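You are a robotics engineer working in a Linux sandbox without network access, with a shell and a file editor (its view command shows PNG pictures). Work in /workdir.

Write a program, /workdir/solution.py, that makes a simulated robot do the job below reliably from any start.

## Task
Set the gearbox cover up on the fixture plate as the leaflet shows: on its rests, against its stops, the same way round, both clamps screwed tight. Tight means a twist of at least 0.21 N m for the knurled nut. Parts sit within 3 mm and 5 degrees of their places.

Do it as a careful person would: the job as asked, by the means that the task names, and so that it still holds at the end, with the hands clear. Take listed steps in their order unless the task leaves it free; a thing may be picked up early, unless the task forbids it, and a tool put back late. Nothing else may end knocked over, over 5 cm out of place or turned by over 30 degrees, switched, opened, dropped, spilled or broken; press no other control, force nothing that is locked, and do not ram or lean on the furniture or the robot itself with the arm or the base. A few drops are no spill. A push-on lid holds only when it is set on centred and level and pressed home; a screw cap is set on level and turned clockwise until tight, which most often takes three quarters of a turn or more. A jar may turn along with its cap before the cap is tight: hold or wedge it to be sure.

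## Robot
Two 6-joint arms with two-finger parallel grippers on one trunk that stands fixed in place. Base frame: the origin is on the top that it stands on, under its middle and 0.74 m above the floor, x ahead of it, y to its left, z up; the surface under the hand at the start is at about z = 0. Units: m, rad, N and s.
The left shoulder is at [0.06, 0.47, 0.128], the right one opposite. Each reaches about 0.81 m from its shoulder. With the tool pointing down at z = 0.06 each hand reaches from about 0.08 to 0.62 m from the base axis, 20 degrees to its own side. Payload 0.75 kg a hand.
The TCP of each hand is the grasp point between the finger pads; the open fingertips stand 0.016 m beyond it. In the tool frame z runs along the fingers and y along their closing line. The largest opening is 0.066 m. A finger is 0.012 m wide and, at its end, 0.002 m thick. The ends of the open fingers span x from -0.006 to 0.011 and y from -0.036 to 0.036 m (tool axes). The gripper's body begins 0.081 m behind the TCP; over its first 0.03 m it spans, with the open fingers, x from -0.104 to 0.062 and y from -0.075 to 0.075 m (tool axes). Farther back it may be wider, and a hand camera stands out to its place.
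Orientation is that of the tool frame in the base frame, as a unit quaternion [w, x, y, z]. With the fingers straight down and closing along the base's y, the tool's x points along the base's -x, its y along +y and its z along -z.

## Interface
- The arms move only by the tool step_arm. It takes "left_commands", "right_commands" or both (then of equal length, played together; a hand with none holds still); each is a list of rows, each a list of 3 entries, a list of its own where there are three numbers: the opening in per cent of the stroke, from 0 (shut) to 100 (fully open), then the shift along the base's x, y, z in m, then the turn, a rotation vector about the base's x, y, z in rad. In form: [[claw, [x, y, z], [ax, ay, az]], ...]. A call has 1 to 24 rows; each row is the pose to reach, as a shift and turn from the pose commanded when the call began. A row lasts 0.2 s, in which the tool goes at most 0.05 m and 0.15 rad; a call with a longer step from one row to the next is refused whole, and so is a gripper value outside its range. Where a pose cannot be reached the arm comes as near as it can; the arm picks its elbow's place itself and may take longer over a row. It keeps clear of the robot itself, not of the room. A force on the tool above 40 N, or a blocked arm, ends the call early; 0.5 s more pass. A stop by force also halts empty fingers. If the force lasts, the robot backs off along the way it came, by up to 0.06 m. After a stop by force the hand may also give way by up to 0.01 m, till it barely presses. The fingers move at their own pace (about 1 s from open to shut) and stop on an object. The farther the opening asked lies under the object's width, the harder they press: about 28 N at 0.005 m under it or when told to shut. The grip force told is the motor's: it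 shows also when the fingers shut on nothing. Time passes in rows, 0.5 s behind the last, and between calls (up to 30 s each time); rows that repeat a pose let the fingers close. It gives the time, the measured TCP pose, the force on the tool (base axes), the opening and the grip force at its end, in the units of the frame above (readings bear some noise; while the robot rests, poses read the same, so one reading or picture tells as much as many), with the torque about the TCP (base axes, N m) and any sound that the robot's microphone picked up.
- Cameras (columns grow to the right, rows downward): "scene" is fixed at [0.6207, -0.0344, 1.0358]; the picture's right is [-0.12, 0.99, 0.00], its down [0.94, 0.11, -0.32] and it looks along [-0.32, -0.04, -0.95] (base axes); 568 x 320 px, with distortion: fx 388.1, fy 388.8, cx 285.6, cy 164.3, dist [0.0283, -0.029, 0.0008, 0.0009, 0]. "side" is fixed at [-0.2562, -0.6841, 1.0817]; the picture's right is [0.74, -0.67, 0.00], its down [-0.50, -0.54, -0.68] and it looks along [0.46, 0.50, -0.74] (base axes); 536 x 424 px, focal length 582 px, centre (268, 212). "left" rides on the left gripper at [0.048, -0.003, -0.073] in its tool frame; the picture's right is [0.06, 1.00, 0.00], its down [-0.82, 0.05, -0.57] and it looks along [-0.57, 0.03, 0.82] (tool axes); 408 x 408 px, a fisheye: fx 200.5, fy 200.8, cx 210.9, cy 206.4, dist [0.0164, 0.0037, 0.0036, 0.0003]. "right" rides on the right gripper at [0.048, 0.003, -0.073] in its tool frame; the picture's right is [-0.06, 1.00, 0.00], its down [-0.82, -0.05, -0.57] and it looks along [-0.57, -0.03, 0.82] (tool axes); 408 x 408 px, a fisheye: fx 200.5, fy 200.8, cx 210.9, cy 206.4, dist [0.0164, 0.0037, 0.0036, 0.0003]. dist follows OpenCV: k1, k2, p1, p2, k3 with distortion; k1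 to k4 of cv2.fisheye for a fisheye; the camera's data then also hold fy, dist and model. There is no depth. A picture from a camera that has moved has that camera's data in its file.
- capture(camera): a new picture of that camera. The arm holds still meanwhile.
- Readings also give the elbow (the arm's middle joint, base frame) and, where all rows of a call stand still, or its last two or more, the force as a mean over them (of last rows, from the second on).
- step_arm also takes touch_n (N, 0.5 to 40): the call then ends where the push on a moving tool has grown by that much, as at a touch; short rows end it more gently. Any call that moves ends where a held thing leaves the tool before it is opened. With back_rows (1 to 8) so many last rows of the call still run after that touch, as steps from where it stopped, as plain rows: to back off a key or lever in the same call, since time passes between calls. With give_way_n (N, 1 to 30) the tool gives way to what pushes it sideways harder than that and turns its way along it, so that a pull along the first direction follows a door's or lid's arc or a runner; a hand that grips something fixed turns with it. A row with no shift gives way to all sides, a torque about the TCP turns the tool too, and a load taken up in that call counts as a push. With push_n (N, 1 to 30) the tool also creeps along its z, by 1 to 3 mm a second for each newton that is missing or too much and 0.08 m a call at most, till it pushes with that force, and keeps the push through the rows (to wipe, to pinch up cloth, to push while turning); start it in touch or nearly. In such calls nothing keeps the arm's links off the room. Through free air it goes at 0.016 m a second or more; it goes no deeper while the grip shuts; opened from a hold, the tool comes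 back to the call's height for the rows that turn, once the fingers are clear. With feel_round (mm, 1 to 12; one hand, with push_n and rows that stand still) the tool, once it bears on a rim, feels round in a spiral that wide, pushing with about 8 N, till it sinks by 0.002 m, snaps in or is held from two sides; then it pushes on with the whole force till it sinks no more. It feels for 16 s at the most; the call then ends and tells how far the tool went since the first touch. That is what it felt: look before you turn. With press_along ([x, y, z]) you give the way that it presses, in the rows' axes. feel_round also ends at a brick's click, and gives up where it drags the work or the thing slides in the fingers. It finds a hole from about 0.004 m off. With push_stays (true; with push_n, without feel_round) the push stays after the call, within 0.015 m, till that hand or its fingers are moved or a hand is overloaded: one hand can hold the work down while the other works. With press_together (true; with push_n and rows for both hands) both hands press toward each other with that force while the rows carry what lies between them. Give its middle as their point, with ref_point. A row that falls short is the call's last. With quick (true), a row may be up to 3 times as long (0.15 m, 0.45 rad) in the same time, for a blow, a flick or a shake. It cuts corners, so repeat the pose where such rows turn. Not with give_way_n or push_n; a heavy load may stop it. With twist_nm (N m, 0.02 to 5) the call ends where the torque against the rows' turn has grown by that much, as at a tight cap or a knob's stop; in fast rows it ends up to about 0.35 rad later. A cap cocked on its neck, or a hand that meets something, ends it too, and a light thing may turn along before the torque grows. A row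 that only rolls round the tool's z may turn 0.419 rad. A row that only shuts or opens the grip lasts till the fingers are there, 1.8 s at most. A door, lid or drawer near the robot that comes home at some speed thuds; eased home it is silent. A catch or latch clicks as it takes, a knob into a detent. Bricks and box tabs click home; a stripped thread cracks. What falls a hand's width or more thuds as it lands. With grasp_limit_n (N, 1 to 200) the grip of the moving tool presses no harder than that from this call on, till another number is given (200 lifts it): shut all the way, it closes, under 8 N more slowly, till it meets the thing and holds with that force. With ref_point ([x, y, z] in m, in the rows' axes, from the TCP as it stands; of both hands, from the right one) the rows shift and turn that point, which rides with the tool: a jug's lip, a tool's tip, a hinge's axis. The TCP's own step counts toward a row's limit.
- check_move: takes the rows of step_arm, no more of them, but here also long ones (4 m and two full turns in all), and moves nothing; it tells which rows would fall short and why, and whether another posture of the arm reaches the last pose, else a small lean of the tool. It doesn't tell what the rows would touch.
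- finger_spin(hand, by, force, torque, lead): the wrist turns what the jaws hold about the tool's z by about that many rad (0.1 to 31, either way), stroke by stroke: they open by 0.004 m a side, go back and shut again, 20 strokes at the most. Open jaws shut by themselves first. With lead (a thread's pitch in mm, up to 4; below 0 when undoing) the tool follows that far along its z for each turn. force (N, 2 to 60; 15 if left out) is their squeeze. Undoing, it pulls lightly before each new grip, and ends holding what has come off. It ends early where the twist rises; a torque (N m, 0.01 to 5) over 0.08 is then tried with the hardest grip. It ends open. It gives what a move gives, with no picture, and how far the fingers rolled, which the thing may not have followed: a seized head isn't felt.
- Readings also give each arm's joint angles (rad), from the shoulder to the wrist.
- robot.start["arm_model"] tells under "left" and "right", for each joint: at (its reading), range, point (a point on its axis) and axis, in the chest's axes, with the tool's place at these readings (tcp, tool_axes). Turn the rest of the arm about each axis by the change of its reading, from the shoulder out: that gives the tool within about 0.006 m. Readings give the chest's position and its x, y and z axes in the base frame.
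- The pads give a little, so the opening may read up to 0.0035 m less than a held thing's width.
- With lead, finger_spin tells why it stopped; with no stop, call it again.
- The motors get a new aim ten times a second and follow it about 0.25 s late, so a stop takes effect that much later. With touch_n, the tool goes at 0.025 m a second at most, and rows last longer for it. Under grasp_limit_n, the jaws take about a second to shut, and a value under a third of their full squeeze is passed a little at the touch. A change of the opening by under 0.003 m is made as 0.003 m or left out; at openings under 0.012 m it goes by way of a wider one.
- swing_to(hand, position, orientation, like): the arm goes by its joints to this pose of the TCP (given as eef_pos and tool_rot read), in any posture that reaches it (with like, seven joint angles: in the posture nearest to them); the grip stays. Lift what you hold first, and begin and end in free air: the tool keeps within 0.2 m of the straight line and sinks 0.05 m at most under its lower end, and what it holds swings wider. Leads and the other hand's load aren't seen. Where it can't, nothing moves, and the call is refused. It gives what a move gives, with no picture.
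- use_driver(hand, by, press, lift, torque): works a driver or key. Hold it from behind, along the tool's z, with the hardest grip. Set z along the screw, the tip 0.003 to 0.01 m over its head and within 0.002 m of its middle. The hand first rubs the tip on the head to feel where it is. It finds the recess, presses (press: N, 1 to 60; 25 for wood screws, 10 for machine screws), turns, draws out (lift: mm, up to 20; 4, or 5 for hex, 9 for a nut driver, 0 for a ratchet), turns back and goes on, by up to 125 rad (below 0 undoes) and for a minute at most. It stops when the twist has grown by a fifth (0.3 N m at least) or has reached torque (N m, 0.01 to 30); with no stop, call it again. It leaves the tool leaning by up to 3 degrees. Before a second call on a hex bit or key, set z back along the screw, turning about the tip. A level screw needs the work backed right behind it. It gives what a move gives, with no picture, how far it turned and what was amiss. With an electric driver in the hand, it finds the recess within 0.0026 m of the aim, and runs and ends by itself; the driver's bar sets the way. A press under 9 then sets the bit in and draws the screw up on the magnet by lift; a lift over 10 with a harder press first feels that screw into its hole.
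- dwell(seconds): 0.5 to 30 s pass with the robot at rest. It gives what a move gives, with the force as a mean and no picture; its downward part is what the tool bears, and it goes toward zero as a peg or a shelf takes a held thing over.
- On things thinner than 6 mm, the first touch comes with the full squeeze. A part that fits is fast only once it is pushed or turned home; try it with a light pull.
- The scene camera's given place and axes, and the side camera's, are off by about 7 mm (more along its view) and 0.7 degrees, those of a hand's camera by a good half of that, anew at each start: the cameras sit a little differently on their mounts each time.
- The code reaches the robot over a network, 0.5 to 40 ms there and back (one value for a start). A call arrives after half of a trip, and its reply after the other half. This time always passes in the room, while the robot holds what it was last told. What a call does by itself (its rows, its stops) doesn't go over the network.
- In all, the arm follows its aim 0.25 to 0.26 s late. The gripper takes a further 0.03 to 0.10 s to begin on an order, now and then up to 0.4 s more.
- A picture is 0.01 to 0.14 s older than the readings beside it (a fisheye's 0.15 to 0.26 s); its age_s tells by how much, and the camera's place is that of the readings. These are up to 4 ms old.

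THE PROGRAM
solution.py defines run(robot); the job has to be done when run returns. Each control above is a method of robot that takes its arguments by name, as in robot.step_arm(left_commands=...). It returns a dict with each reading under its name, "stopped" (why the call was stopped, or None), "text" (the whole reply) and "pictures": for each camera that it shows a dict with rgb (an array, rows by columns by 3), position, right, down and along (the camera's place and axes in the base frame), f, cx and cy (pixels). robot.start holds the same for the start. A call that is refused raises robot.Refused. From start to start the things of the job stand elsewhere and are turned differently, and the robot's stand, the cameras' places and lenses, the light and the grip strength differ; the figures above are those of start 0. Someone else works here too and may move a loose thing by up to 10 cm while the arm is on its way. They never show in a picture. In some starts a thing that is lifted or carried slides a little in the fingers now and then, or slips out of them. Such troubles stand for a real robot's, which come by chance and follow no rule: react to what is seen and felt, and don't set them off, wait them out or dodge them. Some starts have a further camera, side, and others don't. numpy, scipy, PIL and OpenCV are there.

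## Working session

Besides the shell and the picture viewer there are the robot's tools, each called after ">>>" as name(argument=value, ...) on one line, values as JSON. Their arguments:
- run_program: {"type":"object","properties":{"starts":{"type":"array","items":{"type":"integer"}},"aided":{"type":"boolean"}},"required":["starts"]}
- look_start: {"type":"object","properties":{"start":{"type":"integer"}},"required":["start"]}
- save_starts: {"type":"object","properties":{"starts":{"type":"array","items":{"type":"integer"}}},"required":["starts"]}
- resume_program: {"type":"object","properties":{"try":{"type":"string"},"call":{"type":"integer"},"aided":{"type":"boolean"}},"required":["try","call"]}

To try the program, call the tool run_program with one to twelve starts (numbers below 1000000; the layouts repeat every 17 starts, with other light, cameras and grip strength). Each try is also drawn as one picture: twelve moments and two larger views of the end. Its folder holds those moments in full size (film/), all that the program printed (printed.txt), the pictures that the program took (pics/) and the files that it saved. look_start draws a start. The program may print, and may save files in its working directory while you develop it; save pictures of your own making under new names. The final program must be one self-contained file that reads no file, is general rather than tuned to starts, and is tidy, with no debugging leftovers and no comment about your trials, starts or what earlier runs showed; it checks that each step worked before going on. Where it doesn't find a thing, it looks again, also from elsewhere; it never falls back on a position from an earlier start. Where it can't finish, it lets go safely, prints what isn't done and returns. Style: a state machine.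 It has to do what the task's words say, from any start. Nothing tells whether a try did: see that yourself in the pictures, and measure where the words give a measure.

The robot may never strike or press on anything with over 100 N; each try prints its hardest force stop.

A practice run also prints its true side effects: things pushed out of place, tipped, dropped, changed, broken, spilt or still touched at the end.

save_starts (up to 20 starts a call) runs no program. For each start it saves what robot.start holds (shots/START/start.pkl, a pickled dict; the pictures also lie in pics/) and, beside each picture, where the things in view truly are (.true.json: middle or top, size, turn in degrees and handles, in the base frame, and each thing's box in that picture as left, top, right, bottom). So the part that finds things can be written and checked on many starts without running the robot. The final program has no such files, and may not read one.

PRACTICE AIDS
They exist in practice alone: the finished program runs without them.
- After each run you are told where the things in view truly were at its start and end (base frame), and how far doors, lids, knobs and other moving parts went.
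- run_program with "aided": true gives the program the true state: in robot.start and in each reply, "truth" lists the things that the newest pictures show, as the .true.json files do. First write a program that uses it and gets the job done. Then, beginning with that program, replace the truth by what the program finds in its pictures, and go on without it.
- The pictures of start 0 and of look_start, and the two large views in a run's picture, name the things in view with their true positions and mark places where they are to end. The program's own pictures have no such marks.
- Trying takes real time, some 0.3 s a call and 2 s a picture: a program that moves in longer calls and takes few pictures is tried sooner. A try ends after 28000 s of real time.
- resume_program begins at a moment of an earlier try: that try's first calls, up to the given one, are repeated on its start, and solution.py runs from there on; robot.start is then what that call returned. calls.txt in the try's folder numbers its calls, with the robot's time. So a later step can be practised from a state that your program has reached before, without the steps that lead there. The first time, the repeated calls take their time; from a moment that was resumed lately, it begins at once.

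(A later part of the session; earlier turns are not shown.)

```bash
cd /workdir && cat src/a_base.py src/b_arm.py
```

```text
"""Set the gearbox cover up on the fixture plate: rests, stops, cover, clamps, nuts.

The program is a state machine (class Job). It first calibrates both arms and their cameras on the
plate's grid of holes. From then on it looks, chooses the first step of the leaflet that is still
open, fetches a part for it, fits the part and checks the result.

Lengths are in metres, angles in radians, and a pose is a 4 x 4 matrix in the base frame.
"""
import itertools
import math
from collections import Counter
from dataclasses import dataclass, field
from enum import Enum, auto
from functools import cache, cached_property

import cv2
import numpy as np
from scipy.optimize import least_squares
from scipy.spatial import cKDTree

# ----------------------------------------------------------------------------------------------
# Geometry
# ----------------------------------------------------------------------------------------------

MM = 0.001
DEG = math.pi / 180
EX, EY, EZ = np.eye(3)
inv = np.linalg.inv
norm = np.linalg.norm


def unit(vector):
    return vector / (norm(vector, axis=-1, keepdims=True) + 1e-12)


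def shift(*offset):
    """The pose that shifts by a vector, or by x, y and z."""
    pose = np.eye(4)
    pose[:3, 3] = np.ravel(offset)
    return pose


def turn(vector):
    """The pose that turns about the origin by a rotation vector."""
    pose = np.eye(4)
    pose[:3, :3] = cv2.Rodrigues(np.array(vector, float))[0]
    return pose


def turn_vector(pose):
    return cv2.Rodrigues(pose[:3, :3])[0].ravel()


def twist(vector):
    """The pose for six numbers: a shift and a rotation vector."""
    return shift(vector[:3]) @ turn(vector[3:])


def untwist(pose):
    return np.r_[pose[:3, 3], turn_vector(pose)]


def difference(start, end):
    """The shift and the turn, along the base's axes, that lead from one pose to another."""
    return np.r_[end[:3, 3] - start[:3, 3], turn_vector(end @ inv(start))]


def displaced(pose, change):
    """The inverse of difference."""
    return shift(pose[:3, 3] + change[:3]) @ turn(change[3:]) @ shift(-pose[:3, 3]) @ pose


def carried(pose, points):
    """Points given in a pose's own frame, in the frame that the pose is given in."""
    return np.asarray(points) @ pose[:3, :3].T + pose[:3, 3]


def axes_pose(x, y, z, position):
    left, _, right = np.linalg.svd(np.column_stack([x, y, z]))
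    pose = shift(position)
    pose[:3, :3] = left @ right
    return pose


def along_axis(axis, position):
    """A pose with the given z axis, for round things."""
    axis = unit(np.asarray(axis, float))
    side = unit(np.cross(EZ, axis)) if abs(axis[2]) < 0.95 else unit(np.cross(axis, EX))
    return axes_pose(np.cross(side, axis), side, axis, position)


def angle_between(first, second):
    return math.acos(np.clip(unit(first) @ unit(second), -1, 1))


def heading(pose):
    return math.atan2(pose[1, 0], pose[0, 0])


def levelled(pose, height):
    return shift(pose[0, 3], pose[1, 3], height) @ turn(EZ * heading(pose))


def gauss_newton(residual, size, rounds=3):
    """The small vector that minimises a nearly linear residual."""
    vector = np.zeros(size)
    for _ in range(rounds):
        value = residual(vector)
        slope = np.column_stack([(residual(vector + 3e-5 * e) - value) / 3e-5 for e in np.eye(size)])
        vector = vector - np.linalg.solve(slope.T @ slope + 1e-6 * np.eye(size), slope.T @ value)
    return vector


@dataclass
class Solid:
    """A box, or a cylinder along its z, given by its middle and its half sizes."""
    pose: np.ndarray
    half: np.ndarray
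    round: bool = False

    def placed(self, pose):
        return Solid(pose @ self.pose, self.half, self.round)

    def distance(self, points):
        """Signed distance of points from the surface."""
        local = np.abs((points - self.pose[:3, 3]) @ self.pose[:3, :3])
        if self.round:
            over = np.stack([np.hypot(local[..., 0], local[..., 1]), local[..., 2]], -1) - self.half[1:]
        else:
            over = local - self.half
        return norm(np.maximum(over, 0), axis=-1) + np.minimum(over.max(-1), 0)

    def edges(self, eye, spacing):
        """Points on the edges and outlines that face an eye, and the edges' directions there."""
        eye, half, lines, points, tangents = carried(inv(self.pose), eye), self.half, [], [], []
        if self.round:
            around = np.linspace(0, 2 * math.pi, max(10, round(2 * math.pi * half[0] / spacing)), endpoint=False)
            radial = np.column_stack([np.cos(around), np.sin(around), 0 * around])
            for end in (1, -1) if half[2] else (1,):
                shown = radial[(radial @ eye > half[0]) | (end * eye[2] > half[2]) | (half[2] == 0)]
                points.append(shown * half[0] + end * half[2] * EZ)
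                tangents.append(shown[:, [1, 0, 2]] * [-1, 1, 0])
            if norm(eye[:2]) > half[0]:
                bearings = math.atan2(eye[1], eye[0]) + math.acos(half[0] / norm(eye[:2])) * np.array([1, -1])
                lines = [(2, half[0] * np.array([math.cos(b), math.sin(b), 0])) for b in bearings]
        else:
            for axis, signs in itertools.product(range(3), itertools.product((1, -1), repeat=2)):
                corner = np.insert(signs, axis, 0)
                if (corner * eye > half).any():
                    lines.append((axis, corner * half))
        for axis, middle in lines:
            steps = np.linspace(-1, 1, round(2 * half[axis] / spacing) + 2)[1:-1, None]
            points.append(middle + steps * half[axis] * np.eye(3)[axis])
            tangents.append(np.ones_like(steps) * np.eye(3)[axis])
        return carried(self.pose, np.vstack(points)), np.vstack(tangents) @ self.pose[:3, :3].T

    def wall(self, eye, spacing):
        """Points on that part of a cylinder's wall which faces an eye."""
        around = np.arange(0, 2 * math.pi, spacing / self.half[0])
        radial = np.column_stack([np.cos(around), np.sin(around), 0 * around])
        facing = radial[radial @ unit(carried(inv(self.pose), eye)) > 0.5] * self.half[0]
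        return carried(self.pose, np.vstack([facing + EZ * self.half[2] * z for z in (-0.4, 0, 0.4)]))

    def skin(self, spacing):
        """Points all over the surface."""
        ticks = [np.linspace(-h, h, math.ceil(2 * h / spacing) + 1) for h in self.half]
        if self.round:
            around = np.linspace(0, 2 * math.pi, math.ceil(2 * math.pi * self.half[0] / spacing) + 4)
            points = [(self.half[0] * math.cos(a), self.half[0] * math.sin(a), z)
                      for a in around for z in ticks[2]]
        else:
            points = [p for p in itertools.product(*ticks) if np.isclose(np.abs(p), self.half).any()]
        return carried(self.pose, points)


def box(x, y, z):
    """A box from its ranges in millimetres."""
    ranges = np.array([x, y, z]) * MM
    return Solid(shift(ranges.mean(1)), np.ptp(ranges, axis=1) / 2)


def cylinder(diameter, z, at=(0, 0)):
    """An upright cylinder from its diameter, its range of z and its place, in millimetres."""
    half = np.array([diameter, diameter, z[1] - z[0]]) * MM / 2
    return Solid(shift(np.array([*at, np.mean(z)]) * MM), half, True)


class Setback(Exception):
    """A step did not work out; the job recovers and tries again."""


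# ----------------------------------------------------------------------------------------------
# Arms
# ----------------------------------------------------------------------------------------------

SHOULDER = np.array([0.06, 0.47, 0.1282])
ELBOW_OFFSET, LINK, HAND_LENGTH = 0.05955, 0.3, 0.1998
JOINT_LOW = np.array([-3.0, -1.7, 0.45, -3.0, 0.25, -3.0])
JOINT_HIGH = np.array([3.0, 1.17, 3.0, 3.0, 2.14, 3.0])
LEVER = np.array([0.5, 0.5, 0.35, 0.2, 0.2, 0.05])  # about how far a joint moves the fingers per radian
FRICTION_BAND = np.array([[1, 26, 7, 0, 2, 2], [7, 48, 19, 7, 11, 10]]) * 1e-3   # how far an aim can turn idly
STROKE = 0.066
# Typical errors of the joint readings, of the place of an arm's foot, and of its camera's mount.
BUILD_ERRORS = np.r_[np.array([0.5, 0.5, 0.5, 3, 3, 3]) * DEG,
                     np.array([7, 7, 2]) * MM, [0.5 * DEG] * 3, np.array([4, 4, 6]) * MM, [0.5 * DEG] * 3]

# Sections of a finger in the tool frame, in millimetres: z, lowest x, highest x, thickness.
FINGER = np.array([[16.5, -2.5, 7, 2], [0, -7.5, 11, 7], [-40, -20, 22, 20], [-57, -25, 27, 29],
                   [-81, -25, 27, 29]]) * MM
HAND_BODY = [box((-30, 32), (-75, 75), (-111, -81)), box((-104, -30), (-23, 23), (-135, -88)),
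             box((32, 62), (-16, 16), (-105, -73)), cylinder(90, (-240, -111))]
BODY_POINTS = np.vstack([solid.skin(12 * MM) for solid in HAND_BODY])


def within_limits(joints):
    return bool((joints > JOINT_LOW).all() and (joints < JOINT_HIGH).all())


def finger_sections(opening, side, depths):
    """The four corners of one finger (side is 1 or -1) at each of some values of the tool's z."""
    low, high, thick = (np.interp(-depths, -FINGER[:, 0], FINGER[:, k]) for k in (1, 2, 3))
    corners = [(x, side * (opening / 2 + y), depths) for x in (low, high) for y in (0 * thick, thick)]
    return np.array(corners).transpose(2, 0, 1)


@cache
def finger_points(opening):
    depths = np.r_[16.5:-20:-4, -20:-82:-8] * MM
    corners = np.vstack([finger_sections(opening, side, depths) for side in (1, -1)])
    return np.vstack([corners, (corners + corners[:, [2, 3, 0, 1]]) / 2,
                      (corners + corners[:, [1, 0, 3, 2]]) / 2]).reshape(-1, 3)


def quaternion_pose(quaternion, position):
    w, vector = quaternion[0], np.array(quaternion[1:])
    return shift(position) @ turn(unit(vector) * 2 * math.atan2(norm(vector), w))


def pose_quaternion(pose):
    vector = turn_vector(pose)
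    return [math.cos(norm(vector) / 2), *(unit(vector) * math.sin(norm(vector) / 2)).tolist()]


class Link:
    """The connection to the robot, with the latest readings of both arms."""

    def __init__(self, robot):
        self.robot = robot
        self.readings = robot.start

    def call(self, control, **arguments):
        try:
            self.readings = getattr(self.robot, control)(**arguments)
        except self.robot.Refused as refusal:
            raise Setback(f"{control} was refused: {refusal}") from refusal
        return self.readings


class Arm:
    """One arm. Its poses are true ones: the readings are corrected by the calibration, which gives
    an offset for each joint, the true place of the arm's foot, and the camera's mount.

    Friction makes each joint trail its aim by an amount that depends on the way it turns. The arm
    keeps learning these amounts and lets the aims lead by them.
    """

    def __init__(self, link, name):
        self.link, self.name = link, name
        self.side = 1 if name == "left" else -1
        self.shoulder = SHOULDER * [1, self.side, 1]
        self.nominal_mount = inv(self.read_pose()) @ picture_pose(link.robot.start["pictures"][name])
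        self.adjust(np.zeros(len(BUILD_ERRORS)))
        self.lead = np.array([[2, -2, 3, 2, 3, 3], [-2, -38, -11, -2, -3, -3]]) * 1e-3
        self.cast = np.zeros(2, np.float32)   # the tint that the camera gives to grey things
        self.aim = None
        self.opening = STROKE

    # Kinematics

    def adjust(self, calibration):
        """Take a calibration, given in multiples of the typical errors."""
        errors = calibration * BUILD_ERRORS
        self.offset = errors[:6]
        self.foot = shift(self.shoulder) @ twist(errors[6:12]) @ shift(-self.shoulder)
        self.mount = self.nominal_mount @ twist(errors[12:])

    def nominal_pose(self, joints):
        swivel = turn(EZ * joints[0])
        forearm = swivel @ turn(EY * (joints[1] + joints[2]))
        elbow = carried(swivel @ turn(EY * joints[1]), [ELBOW_OFFSET, 0, LINK])
        wrist = turn(EZ * joints[3]) @ turn(EY * joints[4]) @ turn(EZ * joints[5])
        return shift(self.shoulder + elbow) @ forearm @ shift(EZ * LINK) @ wrist @ shift(EZ * HAND_LENGTH)

    def nominal_joints(self, pose):
        x, y, z = pose[:3, 3] - pose[:3, 2] * HAND_LENGTH - self.shoulder
        upper, slant = math.hypot(ELBOW_OFFSET, LINK), math.atan2(ELBOW_OFFSET, LINK)
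        bend = math.acos(min(1.0, (x * x + y * y + z * z - upper ** 2 - LINK ** 2) / (2 * upper * LINK)))
        swivel = math.atan2(y, x)
        lean = (math.atan2(math.hypot(x, y), z) - slant
                - math.atan2(LINK * math.sin(bend), upper + LINK * math.cos(bend)))
        wrist = (turn(EZ * swivel) @ turn(EY * (lean + bend + slant))).T @ pose
        return np.array([swivel, lean, bend + slant, math.atan2(wrist[1, 2], wrist[0, 2]),
                         math.acos(np.clip(wrist[2, 2], -1, 1)), math.atan2(wrist[2, 1], -wrist[2, 0])])

    def forward(self, joints):
        return self.foot @ self.nominal_pose(joints + self.offset)

    def inverse(self, pose):
        return self.nominal_joints(inv(self.foot) @ pose) - self.offset

    def strain(self, pose):
        """0 for an easy posture, 1 or more near the limits, infinite out of reach."""
        joints = self.inverse(pose)
        if not within_limits(joints):
            return math.inf
        near = [(1.15 - joints[2]) / 0.45, (abs(joints[3]) - 1.8) / 0.9, (abs(joints[5]) - 2.4) / 0.4,
                (0.9 - joints[4]) / 0.5, (joints[4] - 1.9) / 0.2, (joints[1] - 0.95) / 0.2]
        return float((np.maximum(near, 0) ** 2).sum())

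    def line(self, start, end, spacing=20 * MM):
        """Joint values along a straight way, or None where the arm cannot follow it."""
        change = difference(start, end)
        count = max(1, math.ceil(max(norm(change[:3]), norm(change[3:]) * 0.25) / spacing))
        path = np.array([self.inverse(displaced(start, change * k / count)) for k in range(count + 1)])
        smooth = np.abs(np.diff(path, axis=0)).max() < 0.6
        return list(path[1:]) if smooth and all(map(within_limits, path[1:])) else None

    # Readings

    def reading(self, name):
        return self.link.readings[f"{self.name}_{name}"]

    def read_pose(self):
        return quaternion_pose(self.reading("tool_rot"), self.reading("eef_pos"))

    @property
    def joints(self):
        return self.nominal_joints(self.read_pose())

    @property
    def pose(self):
        return self.forward(self.joints)

    @property
    def width(self):
        return self.reading("width")

    def look(self):
        picture = self.link.robot.capture(camera=self.name)["pictures"][self.name]
        return View(picture, self)

    # Motion

    def send(self, changes, **options):
        """One call with a row for each change of the commanded pose. Tells of a stop."""
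        claw = float(np.clip(100 * self.opening / STROKE, 0, 100))
        rows = [[claw, change[:3].tolist(), change[3:].tolist()] for change in changes]
        stopped = self.link.call("step_arm", **{f"{self.name}_commands": rows}, **options)["stopped"]
        self.aim = self.read_pose() if stopped else displaced(self.aim, changes[-1])
        return stopped

    def play(self, aims, **options):
        """Run through commanded poses, in as many rows and calls as that takes. Tells of a stop."""
        poses, last = [], self.aim
        for aim in aims:
            change = difference(last, aim)
            count = max(1, math.ceil(max(norm(change[:3]) / 0.045, norm(change[3:]) / 0.14)))
            poses += [displaced(last, change * (k + 1) / count) for k in range(count)]
            last = aim
        while poses:
            changes = [difference(self.aim, pose) for pose in poses[:24]]
            count = next((k for k, change in enumerate(changes) if norm(change[3:]) > 2.5), len(changes))
            if self.send(changes[:count], **options):
                return self.link.readings["stopped"]
            poses = poses[count:]
        return None

    def follow(self, path, learn=True, **options):
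        """Go through joint values, with the aims leading against friction. Tells of a stop."""
        at, aim = self.joints, self.nominal_joints(self.aim)
        way, aims = np.zeros(6), []
        for joints in path:
            moves = np.abs(joints - at) * LEVER > 0.25 * MM
            way = np.where(moves, np.sign(joints - at), way)
            at = np.where(moves, joints, at)
            aim = np.where(moves, at + np.where(way > 0, *self.lead), aim)
            aims.append(self.nominal_pose(aim))
        stopped = self.play(aims + aims[-1:], **options)
        if learn and not stopped:
            found = aim - self.joints
            for row, sign in enumerate((1, -1)):
                change = np.clip(found - self.lead[row], -0.008, 0.008)
                self.lead[row] += 0.6 * change * (way == sign)
                self.lead[1 - row] = self.lead[row] - sign * np.clip(self.lead[0] - self.lead[1], *FRICTION_BAND)
        return stopped

    def go(self, path, **options):
        if path is None:
            raise Setback(f"the {self.name} arm cannot follow a planned way")
        stopped = self.follow(path, **options)
        if stopped:
            raise Setback(f"the {self.name} arm was stopped: {stopped}")

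    def move(self, pose, spacing=20 * MM, **options):
        self.go(self.line(self.pose, pose, spacing), **options)

    def settle(self, pose, tolerance=0.5 * MM, spacing=10 * MM):
        """Move to a pose in free air, and correct till the fingers are there."""
        for attempt in range(9):
            self.move(pose, spacing)
            miss = norm(difference(self.pose, pose)[:3] * [1, 1, 0.6])
            if miss < tolerance * (1 + 0.15 * attempt):
                break
            if miss > max(3, 12 - 2.5 * attempt) * MM + 4 * tolerance:
                raise Setback(f"something is in the way of the {self.name} hand")

    @property
    def slack_aim(self):
        """The aim under which the arm stays where it is and presses on nothing."""
        return self.nominal_pose(self.joints + self.lead.mean(0))

    def grip(self, opening):
        """Set the fingers' opening and wait till they are there."""
        self.opening = opening
        self.play([self.slack_aim] * 3)

    def relax(self):
        """Let up, by a command that does not depend on the aim before it."""
        self.aim = self.slack_aim
        self.link.call("swing_to", hand=self.name, position=self.aim[:3, 3].tolist(),
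                       orientation=pose_quaternion(self.aim), like=list(self.reading("joint angles")))

    def roll(self, angle, pace, **options):
        """Turn the last joint alone to an angle, by a pace per row. Tells of a stop."""
        while abs(angle - self.nominal_joints(self.aim)[5]) > 0.01:
            left = angle - self.nominal_joints(self.aim)[5]
            count = math.ceil(abs(left) / pace)
            turns = np.outer(np.linspace(0, left, count + 1)[1:25], self.aim[:3, 2])
            if self.send([np.r_[0, 0, 0, vector] for vector in turns], **options):
                return self.link.readings["stopped"]
        return None

    def feel_round(self):
        """Press the load down and feel round for the hole that it bears beside."""
        self.send([np.zeros(6)] * 3, push_n=7, feel_round=4, press_along=[0, 0, -1])
        self.relax()
```

```bash
cd /workdir && cat src/i_job.py | head -360
```

```text
# ----------------------------------------------------------------------------------------------
# The job
# ----------------------------------------------------------------------------------------------

REST_HEIGHT, CLAMP_HEIGHT = 16 * MM, 42 * MM
COVER_SEAT = np.array([-2.0, 1.6]) * MM     # the cover's middle on the plate when it touches the stops
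COVER_CLEARANCE = np.array([3.5, -3.5]) * MM   # from there to where it is let down
BEARING_TORQUE = 0.14   # tells that a nut has met its clamp
LEAST_TORQUE = 0.27     # the 0.21 N m asked for and the wrist's own friction
TIGHT_TORQUE = 0.33     # the same with a margin, which is given up bit by bit where the fingers slide first
ROLL = 2.7              # the last joint's swing to either side in a stroke
NUT_OPENING = 39 * MM
# How far a load may be from where it is supposed, along and about: the pads, their closing line, the vertical.
SHIFTED = np.r_[1.5 * MM, 1.5 * MM, 0.05 * MM, 0.02 * DEG, 0.3 * DEG, 0.3 * DEG]
SLID = np.r_[0.25 * MM, 0.25 * MM, 0.6 * MM, 0.02 * DEG, 0.5 * DEG, 0.1 * DEG]
SWUNG = np.r_[0.25 * MM, 0.25 * MM, 1.5 * MM, 0.02 * DEG, 5 * DEG, 0.1 * DEG]
MOST_FAILURES = 5   # to put one load somewhere
MOST_STROKES = 20


class State(Enum):
    CALIBRATE = auto()
    SURVEY = auto()
    CHOOSE = auto()
    INSPECT = auto()
    NUDGE = auto()
    PICK = auto()
    CARRY = auto()
    HAND_OVER = auto()
    PUT = auto()
    LAY_DOWN = auto()
    TIGHTEN = auto()
    STRAIGHTEN = auto()
    CHECK = auto()
    RECOVER = auto()
    FINISH = auto()
    DONE = auto()


MOST_VISITS = dict.fromkeys(State, 90) | {State.RECOVER: 30, State.NUDGE: 12, State.STRAIGHTEN: 5}   # before the job is given up


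@dataclass(eq=False)
class Site(Thing):
    """A place of the leaflet, and the part that is fitted there."""
    name: str = ""
    part: Thing = None
    done: bool = False
    tries: int = 0

    def holds(self, part):
        """Whether a part is here. A nut may still be anywhere on the thread, and a cover that does not
        lie flush with its stops is worth some more tries."""
        if self.kind is COVER and self.tries < 3:
            return self.matches(part, 1.8 * MM, 1.6 * DEG)
        height = np.clip(part.pose[2, 3] - self.pose[2, 3], 0, THREAD_LENGTH * (self.kind is NUT))
        return self.matches(Thing(part.kind, shift(-EZ * height) @ part.pose))

    def filled(self, seen, views):
        """Whether a fit to some views shows the part here, and the right way up."""
        return seen.score > LEAST_SCORE and self.holds(seen) and not (self.kind.round and flip_score(seen, views) > 0.4)


@dataclass
class Load:
    """A part in a hand."""
    arm: Arm
    kind: Kind
    grasp: Grasp
    width: float = 0.0   # of the fingers when its place in them was last measured
    shows: bool = False  # in the last picture
    failures: int = 0

    @property
    def held(self):
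        return abs(self.arm.width - self.grasp.width + 1.5 * MM) < 3.5 * MM

    @property
    def part(self):
        return Thing(self.kind, self.arm.pose @ inv(self.grasp.pose))


def leaflet_sites(plate):
    """The sites in the order in which the leaflet fills them."""
    def at_holes(kind, names, height=0.0):
        return [Site(kind, plate @ shift(hole(name) + height * EZ), name=f"{kind.name} at {name}") for name in names]

    return (at_holes(REST, REST_HOLES) + at_holes(STOP, STOP_HOLES)
            + [Site(COVER, plate @ shift(*COVER_SEAT, REST_HEIGHT), name="cover")]
            + at_holes(CLAMP, STUD_HOLES) + at_holes(NUT, STUD_HOLES, CLAMP_HEIGHT))


def centred(part, tool):
    """A part as shutting fingers leave it: midway between them and square to them."""
    local = inv(tool) @ part.pose @ shift(part.kind.middle)
    if part.kind.round:
        swing = np.cross(local[:3, 2], unit(local[:3, 2] * [1, 0, 1]))
    else:
        across = local[:3, np.argmax(np.abs(local[1, :3]))]
        swing = np.cross(across * np.sign(across[1]), EY)
    return tool @ displaced(local, np.r_[0, -local[1, 3] * (abs(local[1, 3]) < 6 * MM), 0, swing]) @ shift(-part.kind.middle)


class Job:
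    """The state machine. Each state is the method of that name, which returns the next state."""

    def __init__(self, robot):
        self.link = Link(robot)
        self.arms = [Arm(self.link, "left"), Arm(self.link, "right")]
        self.world = World(self.arms)
        self.site = self.part = self.way = self.load = None
        self.visits, self.misses = Counter(), 0
        self.lost = False      # whether the part that is needed has been sought in vain
        self.baffled = False   # whether a part would not go where it should, so that all is to be looked at again
        self.state = State.CALIBRATE

    def run(self):
        while self.state is not State.DONE:
            self.step()

    def step(self):
        try:
            self.state = getattr(self, self.state.name.lower())()
        except Setback as setback:
            print(f"{self.state.name}: {setback}")
            self.state = State.DONE if self.state is State.FINISH else State.RECOVER
        self.visits[self.state] += 1
        if self.visits[self.state] > MOST_VISITS[self.state]:
            self.state = State.FINISH

    # Moving and looking

    def loaded(self, arm):
        return self.load is not None and self.load.arm is arm

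    def obstacles(self, arm):
        """All that an arm must keep clear of, the other one's load included."""
        return self.world.obstacles(arm) + (self.load.part.solids if self.load and not self.loaded(arm) else [])

    def tips(self, arm):
        """The points of an arm's fingers and of its load, in the tool frame."""
        if not self.loaded(arm):
            return finger_points(arm.opening)
        load = self.load
        return np.vstack([finger_points(load.grasp.width), carried(inv(load.grasp.pose), load.kind.skin)])

    def path_to(self, arm, goal):
        sag = self.load.kind.sag if self.loaded(arm) else 0.0
        return route(arm, goal, self.obstacles(arm), self.tips(arm), 15 * MM + sag)

    def travel(self, arm, goal):
        arm.go(self.path_to(arm, goal))

    def look_from(self, arm, poses):
        """A list with the view from the first of some poses that the arm gets to, if there is one."""
        for path in filter(None, (self.path_to(arm, pose) for pose in poses)):
            arm.go(path)
            return [arm.look()]
        return []

    def park(self, arm):
        if norm(difference(arm.pose, parking(arm))[:3]) > 0.03:
            self.travel(arm, parking(arm))

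    def take_turn(self, arm):
        """Get the other arm out of this one's way."""
        self.park(self.arms[self.arms[0] is arm])

    def vantages(self, arm, point, distance):
        """Tool poses for a look at a point, with the cost of each."""
        solids, found = self.world.obstacles(arm), []
        for yaw, pitch in itertools.product(np.arange(-180, 180, 20) * DEG, (0, -15 * DEG, 15 * DEG)):
            pose = vantage(arm, lowered(yaw, pitch), point, distance)
            if arm.strain(pose) < 1.2 and hand_gap(solids, pose, finger_points(STROKE)) > 12 * MM:
                found.append((arm.strain(pose) + abs(pitch), pose))
        return found

    def look_round(self, arm, point, count):
        """Close views of a point from several sides."""
        arm.opening = STROKE
        for distance in (0.14, 0.17, 0.21, 0.26):
            found = self.vantages(arm, point, distance)
            if len(found) >= 4:
                break
        found.sort(key=lambda entry: entry[0] + 0.3 * norm(difference(arm.pose, entry[1])[3:]))
        chosen = spread(found, lambda one, other: min(1.4, norm(one[1][:3, 0] - other[1][:3, 0])) - one[0], count)
        return [view for _, pose in chosen for view in self.look_from(arm, [pose])] or [arm.look()]

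    def measure_load(self):
        """Check that the load is still held, and find how it sits in the fingers. Returns the view.

        One view hardly tells a shift along the pads from a slide downward. Fingers that have shut
        farther since the last look speak for the first, all else for the second.
        """
        load = self.load
        if not load.held:
            raise Setback(f"the {load.kind.name} is no longer in the fingers")
        view, part = load.arm.look(), load.part
        across = unit(view.tool[:3, 1] * [1, 1, 0])
        axes = np.column_stack([np.cross(across, EZ), across, EZ])
        pinch = carried(view.tool, PINCH)
        shifted = [(shift(axes[:, 0] * slide * MM), SHIFTED) for slide in (0, 2.5, -2.5, 5, -5)]
        slid = [(shift(-EZ * slide * MM), SLID) for slide in (0, 3, 6, 9)]
        guesses = shifted + slid if abs(load.arm.width - load.width) > 0.5 * MM else slid + shifted
        if load.width and load.kind not in PINS:
            guesses += [(shift(pinch + EZ * rise * MM) @ turn(across * swing * DEG) @ shift(-pinch), SWUNG)
                        for swing in sorted(range(-80, 81, 10), key=abs) for rise in (0, 3, 6)]
        seen = None
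        for change, freedom in guesses:
            fit = refined(Thing(load.kind, change @ part.pose), [view], freedom, axes)
            seen = fit if seen is None or fit.score > seen.score + 0.12 else seen
        seen = squared(seen, [view])
        load.shows = seen.score > LEAST_SCORE
        if load.shows:
            load.grasp, load.width = Grasp(inv(seen.pose) @ view.tool, load.grasp.width), load.arm.width
        elif not load.kind.round:   # the small round parts may be hidden by the fingers
            raise Setback(f"the {load.kind.name} does not show in the fingers")
        return view

    def lift(self, arm, height):
        arm.move(shift(EZ * height) @ arm.pose, 6 * MM)

    def shut_on(self, arm, part, grasp, tool):
        """Bring open fingers round a part and shut them. Returns the load."""
        arm.settle(tool, 0.8 * MM, 6 * MM)
        arm.grip(0.0)
        load = Load(arm, part.kind, Grasp(inv(centred(part, arm.pose)) @ arm.pose, grasp.width))
        if not load.held:
            arm.grip(min(STROKE, max(arm.width, grasp.width) + 10 * MM))
            raise Setback(f"the fingers missed the {part.kind.name}")
        return load

    # States

    def calibrate(self):
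        world, sightings = self.world, []
        for arm in self.arms:
            arm.relax()
            arm.adjust(np.zeros(len(BUILD_ERRORS)))
        world.plate = self.first_sight()
        for arm in self.arms[::-1]:
            self.take_turn(arm)
            tints = []
            for pose in calibration_poses(arm, world):
                self.travel(arm, pose)
                view = arm.look()
                seen = find_plate(view, world.plate)
                if seen:
                    sightings.append((arm, view, seen.pose))
                    tints.append(sample(view.tint, view.project(carried(seen.pose, seen.holes + 9 * MM * EX))))
            if len(tints) < 6:
                raise Setback(f"the {arm.name} camera saw the plate too seldom")
            arm.cast += np.median(np.vstack(tints), axis=0)
        world.plate, misfits = calibrate(self.arms, sightings, world.plate)
        if np.median(misfits) > 3:
            raise Setback("the views of the plate do not agree")
        world.sites = leaflet_sites(world.plate)
        return State.SURVEY

    def first_sight(self):
        """The plate's rough pose, from the first view that shows it."""
        arm = self.arms[1]
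        for point in (None, (0.33, -0.07), (0.3, -0.2), (0.4, -0.1), (0.28, 0.05)):
            found = self.vantages(arm, np.array([*point, PLATE_TOP]), 0.3) if point else []
            if found:
                self.take_turn(arm)
                self.travel(arm, min(found, key=lambda entry: entry[0] + abs(arm.inverse(entry[1])[5]))[1])
            seen = find_plate(arm.look())
            if seen:
                return levelled(seen.pose, PLATE_TOP)
        raise Setback("the plate was not found")

    def survey(self):
        for arm in self.arms:
            self.park(arm)
            arm.grip(STROKE)
        poses, views = survey_poses(self.world, self.lost, self.visits[State.SURVEY]), []
        for arm in self.arms:
            self.take_turn(arm)
            while poses[arm]:
                poses[arm].sort(key=lambda pose: -norm((arm.inverse(pose) - arm.joints) * LEVER ** 0.5))
                views += self.look_from(arm, [poses[arm].pop()])
        if self.world.board is None or self.world.shoved:
            self.world.find_furniture(views)
        self.world.review(views)
        self.world.update(views, WHOLE_TABLE if self.lost else WORK_AREA)
        for part in self.world.loose:
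            part.confirmed = False
        self.baffled = False
        return State.CHOOSE

    def choose(self):
        """Choose the next site of the leaflet, and the part that gets there most easily."""
        self.site = self.world.next_site
        if self.baffled:
            return State.SURVEY
        if self.site is None:
            return State.FINISH
        if self.site.part:
            return State.TIGHTEN
        options = []
        for part in self.world.loose:
            if part.kind is self.site.kind:
                planner = Planner(self.world, part)
                way = planner.plan(planner.stances(part), self.site)
                merit = 6 * self.world.credit(part) + 5 * part.confirmed + 8 * self.world.on_plate(part)
                options.append(((way.cost if way else 50) - merit, part, way))
        if not options:
            self.lost = True
            raise Setback(f"no {self.site.kind.name} is in sight")
        _, self.part, self.way = min(options, key=lambda option: option[0])
        return State.PICK if self.part.confirmed and self.way else State.INSPECT

    def inspect(self):
        """Look at the chosen part and at its neighbours from close by."""
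        world, part = self.world, self.part
        nearest = min(self.arms, key=lambda arm: norm(arm.shoulder - part.middle))
        arm = self.way.take.arm if self.way else nearest
        self.take_turn(arm)
        views = self.look_round(arm, part.middle, 3)
        world.loose.remove(part)
        seen = world.identify(part.kind, part.middle, views)
        if seen and seen.score > SURE_SCORE:
            world.loose.append(seen)
        else:
            world.doubts[part] = 0.12
        x, y, z = part.middle
        world.update(views, ((x - 0.12, x + 0.12), (y - 0.12, y + 0.12), (0, max(WORK_AREA[2][1], z + 0.01))))
        near = [other for other in world.loose if other.kind is part.kind and other.overlaps(part)]
        if not near or near[0].score < SURE_SCORE:
            world.loose = [other for other in world.loose if other not in near]
            self.misses, self.lost = self.misses + 1, True
            if self.misses % 3 == 0:
                raise Setback(f"the {part.kind.name} is not where it seemed to be")
            return State.CHOOSE
        self.misses, self.lost = 0, False
        self.part, planner = near[0], Planner(world, near[0])
        self.part.confirmed = True
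        for site in world.sites:
            if not site.part and site.holds(self.part):
                return self.accept(self.part, site)
        self.way = planner.plan(planner.stances(self.part), self.site)
        return State.PICK if self.way else State.NUDGE

    def nudge(self):
        """With shut fingers, move a part that no hand can take as it lies to where it has more room."""
        arm, tool, steps = Planner(self.world, self.part).push()
        self.take_turn(arm)
        arm.grip(0.0)
        self.travel(arm, shift(EZ * 30 * MM) @ tool)
        for height in (14 * MM, 0.0):
            arm.settle(shift(EZ * height) @ tool, 0.8 * MM)
        arm.go([arm.inverse(shift(step) @ tool) for step in steps], learn=False)
        arm.relax()
        self.lift(arm, 40 * MM)
        self.part.pose, self.part.confirmed = shift(steps[-1] - steps[0]) @ self.part.pose, False
        return State.INSPECT

    def pick(self):
        part, take = self.part, self.way.take
```

```bash
cd /workdir && sed -n 361,680p src/i_job.py
```

```text
        arm, solids = take.arm, self.world.obstacles()
        self.take_turn(arm)
        hovers = [shift(EZ * height * MM) @ take.tool for height in (30, 40, 50, 65, 80)]
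        arm.opening = STROKE
        self.travel(arm, next((pose for pose in hovers if hand_gap(solids, pose, finger_points(STROKE)) > 8 * MM),
                              hovers[-1]))
        part.confirmed = False
        seen = refined(part, [arm.look()], NEARBY)
        if seen.score < 0.6 * SURE_SCORE or norm(seen.middle - part.middle) > 3 * MM:
            return State.INSPECT
        arm.opening = take.opening
        tool = shift(seen.middle - part.middle) @ take.tool if part.kind.round else seen.pose @ take.grasp.pose
        arm.grip(take.opening)
        arm.settle(shift(EZ * 22 * MM) @ tool, 1.2 * MM)
        self.world.doubts[seen] = 0.06
        self.load = self.shut_on(arm, seen, take.grasp, tool)
        del self.world.doubts[seen]
        self.world.loose.remove(part)
        self.measure_load()
        self.lift(arm, 26 * MM + part.kind.sag)
        return State.CARRY

    def carry(self):
        """With a part in the hand: plan the rest of its way."""
        load = self.load
        take = Stance(load.arm, load.grasp, load.arm.pose, 0.0, 0.0)
        self.baffled = load.failures >= 2
        self.way = Planner(self.world, load.part).plan([take], self.site, direct=not self.baffled)
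        if self.way.target is None or load.failures >= MOST_FAILURES:
            return State.LAY_DOWN
        return State.PUT if self.way.put.arm is load.arm else State.HAND_OVER

    def hand_over(self):
        load, giver, taker, grasp = self.load, self.load.arm, self.way.put.arm, self.way.put.grasp
        here, there = Planner(self.world, load.part).meeting(giver, load.grasp, taker, grasp)
        self.take_turn(giver)
        self.travel(giver, here)
        taker.opening = STROKE
        self.travel(taker, there @ BACK_OFF)
        self.measure_load()
        relative = min((spin @ grasp.pose for spin in spins(load.kind, 1)),
                       key=lambda pose: norm(difference(load.part.pose @ pose, there)[3:]))
        taker.settle(load.part.pose @ relative @ shift(0, 0, -28 * MM), 1.2 * MM)
        seen = refined(load.part, [taker.look(), giver.look()], NEARBY)
        if not load.held:
            raise Setback(f"the {load.kind.name} is no longer in the fingers")
        taker.grip(grasp.width + 12 * MM)
        self.load = self.shut_on(taker, seen, grasp, seen.pose @ relative)
        giver.grip(load.grasp.width + 10 * MM)
        self.measure_load()
        giver.move(giver.pose @ BACK_OFF, 8 * MM)
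        self.park(giver)
        return State.CARRY

    def put(self):
        world, load, target = self.world, self.load, self.way.target
        arm, kind, fitting = load.arm, load.kind, target is self.site
        entry = kind.entry if world.on_plate(target) else 0.0
        place = self.way.put.tool @ inv(self.way.put.grasp.pose)
        if fitting and kind is COVER:
            place = place @ shift(*COVER_CLEARANCE, 0)
        self.take_turn(arm)
        hover = shift(EZ * (entry + 18 * MM)) @ place @ load.grasp.pose
        self.travel(arm, hover)
        arm.settle(hover, 2.5 * MM)
        view, plate = self.measure_load(), world.plate
        if entry:
            world.track_plate(view)
            place = world.plate @ inv(plate) @ place
        seat = place @ load.grasp.pose
        arm.settle(shift(EZ * (entry + 5 * MM)) @ seat, kind.play)
        if entry:
            seat = self.thread_in(arm, seat, entry)
        height = THREAD_LENGTH if fitting and kind is NUT else 0.0
        if self.lower(arm, seat, height - 5 * MM) > height + 5 * MM:
            raise Setback(f"the {kind.name} does not go down to its seat")
        if fitting and kind is COVER:
            self.push_home(arm, target.pose @ load.grasp.pose)
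        elif fitting and kind not in PINS:
            self.measure_load()
            if not load.shows or load.part.tilt > 12 * DEG:
                raise Setback(f"the {kind.name} has tipped over on the stud")
        self.part = Thing(kind, shift(EZ * height) @ target.pose if fitting else place)
        world.loose.append(self.part)
        self.site.tries += fitting
        self.let_go(self.way.put.opening)
        return State.CHECK

    def thread_in(self, arm, seat, entry):
        """Lower the load past its entry, feeling round if it bears on the rim. Returns the seat as found."""
        kind = self.load.kind
        if self.lower(arm, seat, entry - 13 * MM) > entry - 5 * MM and kind is not COVER:
            arm.feel_round()
        offset = difference(seat, arm.pose)[:3]
        if offset[2] > entry - 4 * MM:
            raise Setback(f"the {kind.name} does not find its way in")
        return shift(offset * [1, 1, 0] * (kind is not COVER)) @ seat

    def lower(self, arm, seat, height):
        """Aim at a height over a seat; returns the height that the hand gets to."""
        stopped = arm.follow(arm.line(arm.pose, shift(EZ * height) @ seat, 2 * MM) or [], learn=False)
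        if stopped or not self.load.held:
            raise Setback(f"putting the {self.load.kind.name} down was cut short: {stopped or 'it slipped'}")
        return arm.pose[2, 3] - seat[2, 3]

    def push_home(self, arm, seat):
        """Slide the cover against the two long-side stops, then against the end stop, then press it to all three."""
        beyond = -3 * MM * np.sign(COVER_CLEARANCE)
        for offset in ((COVER_CLEARANCE[0], beyond[1]), beyond, 2 * beyond):
            self.lower(arm, shift(self.world.plate[:3, :2] @ offset) @ seat, -1 * MM)

    def let_go(self, opening):
        arm = self.load.arm
        arm.relax()
        arm.grip(opening)
        self.load = None
        self.lift(arm, 30 * MM)

    def lay_down(self):
        """Lay the load on the board, from where it can be taken anew."""
        load, arm = self.load, self.load.arm
        self.take_turn(arm)
        pose = Planner(self.world, load.part).roomy_spot(arm, load.grasp, self.tips(arm), self.site)
        self.travel(arm, shift(EZ * 20 * MM) @ pose)
        self.lower(arm, pose, -2 * MM)
        self.world.loose.append(Thing(load.kind, load.part.pose, SURE_SCORE))
        self.let_go(min(STROKE, load.grasp.width + 12 * MM))
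        return State.CHOOSE

    def check(self):
        """See at a glance whether the part stands where it belongs. In doubt, look closely."""
        world, arm, part = self.world, self.way.put.arm, self.part
        fitting = self.way.target is self.site
        if hand_gap(world.obstacles(), arm.pose, finger_points(STROKE)) > 4 * MM:
            arm.grip(STROKE)
        views = [arm.look()]
        world.track_plate(views[0])
        seen = sought(part, views)
        if seen.score < GOOD_SCORE or (fitting and not self.site.filled(seen, views)):
            return State.INSPECT
        part.pose, part.score, part.confirmed = seen.pose, seen.score, True
        return self.accept(part, self.site) if fitting else State.CHOOSE

    def accept(self, part, site):
        self.world.loose.remove(part)
        site.part, site.done = part, part.kind is not NUT
        return State.CHOOSE

    @staticmethod
    def in_place(seen, target):
        return seen.score > LEAST_SCORE and seen.matches(target)

    def nut_stance(self, arm, roll, height):
        """A hand's pose over the chosen stud, with its last joint at an angle and its tips over the clamp."""
        joints = arm.inverse(shift(carried(self.site.pose, EZ * (FINGER[0, 0] + height))) @ DOWN)
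        return arm.forward(np.r_[joints[:5], roll])

    def reach_nut(self, roll):
        """Bring the nearer hand over the chosen stud. Returns the arm."""
        arm = min(self.arms, key=lambda arm: norm(arm.shoulder - self.site.middle))
        self.take_turn(arm)
        arm.opening = NUT_OPENING
        self.travel(arm, self.nut_stance(arm, roll, 32 * MM))
        self.world.track_plate(arm.look())
        arm.settle(self.nut_stance(arm, roll, 29 * MM), 1.5 * MM)
        return arm

    def shut_on_nut(self, arm, roll, height):
        arm.settle(self.nut_stance(arm, roll, height), 0.7 * MM)
        arm.grip(0.0)
        if not Load(arm, NUT, GRASPS[NUT][0]).held:
            raise Setback("the fingers missed the nut on the stud")

    def tighten(self):
        """Run a nut down in long strokes. Once it bears, draw it up till the wrist feels enough twist."""
        world, site = self.world, self.site
        arm, nut, torque, enough = self.reach_nut(-ROLL), site.part, 0.0, TIGHT_TORQUE
        world.loose.append(nut)
        site.part = None
        for _ in range(MOST_STROKES):
            bearing = torque >= BEARING_TORQUE
            self.shut_on_nut(arm, -ROLL, (7 if bearing else 8.5) * MM)
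            torque = self.draw_up(arm) if bearing else self.run_down(arm)
            arm.grip(NUT_OPENING)
            if torque >= enough:
                break
            enough = max(LEAST_TORQUE, enough - 0.015 * bearing)
            self.lift(arm, 7 * MM)
            arm.roll(-ROLL, 0.4)
        else:
            raise Setback("the nut does not get tight")
        self.lift(arm, 35 * MM)
        views = self.look_round(arm, site.middle, 2)
        world.track_plate(views[-1])
        seen = refined(Thing(NUT, site.pose), views, SETTLED * 3)
        if not self.in_place(seen, site):
            raise Setback("the nut has not run down onto its clamp")
        nut.pose = seen.pose
        self.accept(nut, site)
        seat = self.clamp_site
        turned = [Thing(CLAMP, seat.pose @ turn(EZ * angle * DEG)) for angle in range(-40, 41, 5)]
        clamp = max((refined(guess, views, SETTLED) for guess in turned), key=lambda fit: fit.score)
        site.done = self.in_place(clamp, seat)
        return State.CHOOSE if site.done else State.STRAIGHTEN

    @property
    def clamp_site(self):
        """The site of the clamp under the chosen nut."""
        return min((site for site in self.world.sites if site.kind is CLAMP),
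                   key=lambda site: norm(site.middle - self.site.middle))

    def straighten(self):
        """Slacken the nut of a clamp that has turned, and square the clamp by shutting the fingers on its heel."""
        arm = self.reach_nut(ROLL)
        self.shut_on_nut(arm, ROLL, 7 * MM)
        arm.roll(0.0, 0.1)
        arm.grip(NUT_OPENING)
        self.lift(arm, 35 * MM)
        tool = min((self.clamp_site.pose @ grasp.pose for grasp in HEEL_GRASPS), key=arm.strain)
        arm.opening = 50 * MM
        self.travel(arm, shift(EZ * 40 * MM) @ tool)
        arm.settle(shift(EZ * 25 * MM) @ tool, 1.2 * MM)
        arm.settle(tool, 0.7 * MM)
        for opening in (0.0, 32 * MM):
            arm.grip(opening)
        self.lift(arm, 35 * MM)
        return State.TIGHTEN

    @staticmethod
    def run_down(arm):
        """A long stroke on a nut, which ends where the nut begins to bear. Returns the twist met."""
        if arm.roll(ROLL, 0.23, twist_nm=BEARING_TORQUE):
            arm.relax()
            return BEARING_TORQUE
        return 0.0

    @staticmethod
    def draw_up(arm):
        """Turn a nut on in small steps, till it is tight or the fingers slide. Returns the twist reached.

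        This does without a stop on torque, after which the wrist would swing back and undo the nut.
        Fingers that have shut on the nut's corners first slide onto its flats, where they hold best.
        """
        readings, torque = [0.0], 0.0
        for angle in np.arange(0.08 - ROLL, 2 - ROLL, 0.08):
            arm.roll(angle, 0.04)
            readings.append(arm.reading("moment")[2])
            torque = max(torque, np.mean(readings[-2:]))
            sliding = angle + ROLL > 0.9 and readings[-1] < torque - 0.15
            if torque >= TIGHT_TORQUE or sliding or arm.width < 23.5 * MM:
                break
        return torque

    def recover(self):
        """Get the hands clear. Go on with a part that is still held; else look at everything again."""
        self.clear_hands()
        if not self.world.sites:
            return State.CALIBRATE
        if self.load:
            self.load.failures += 1
            self.sight_plate(self.load.arm.look())
            return State.CARRY
        arm = min(self.arms, key=lambda arm: norm(arm.shoulder - self.world.plate[:3, 3]))
        self.take_turn(arm)
        arm.opening = STROKE
        for _, pose in sorted(self.vantages(arm, self.world.plate[:3, 3], 0.22), key=lambda entry: entry[0])[:9:3]:
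            if any(map(self.sight_plate, self.look_from(arm, [pose]))):
                break
        return State.SURVEY

    def sight_plate(self, view):
        """Find the plate in a view, even if it was shoved. Tells whether it was seen."""
        seen = find_plate(view, self.world.plate)
        if seen:
            self.world.move_plate(seen.pose)
        return seen is not None

    def clear_hands(self):
        if self.load and not self.load.held:
            self.load = None
        for arm in sorted(self.arms, key=self.loaded):
            self.withdraw(arm)

    def withdraw(self, arm):
        """Open a hand that has no load and back it off the other one; raise a hand that is near the table,
        and move one that is boxed in to where it has more room."""
        if not self.loaded(arm):
            if arm.opening == 0:
                arm.relax()
                arm.grip(min(STROKE, max(arm.width, 20 * MM) + 12 * MM))
            if norm(self.arms[0].pose[:3, 3] - self.arms[1].pose[:3, 3]) < 0.08:
                arm.move(arm.pose @ BACK_OFF, 8 * MM)
        if hand_gap(self.world.obstacles(), arm.pose, self.tips(arm)) < 15 * MM:
            arm.relax()
            arm.go(arm.line(arm.pose, raised(arm, arm.pose, arm.pose[2, 3] + 30 * MM), 6 * MM) or [])
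        if self.path_to(arm, parking(arm)) is None:
            steps = [shift(40 * MM * unit(np.array(way))) @ arm.pose for way in itertools.product((-1, 0, 1), repeat=3)]
            arm.move(max((pose for pose in steps if arm.line(arm.pose, pose)), default=arm.pose,
                         key=lambda pose: hand_gap(self.obstacles(arm), pose, self.tips(arm)) - 0.005 * arm.strain(pose)))

    def finish(self):
        for name in [site.name for site in self.world.sites if not site.done] if self.world.sites else ["anything"]:
            print(f"Not done: {name}")
        self.clear_hands()
        if self.load:
            self.lay_down()
        for arm in self.arms:
            self.park(arm)
        return State.DONE


def run(robot):
    Job(robot).run()
```

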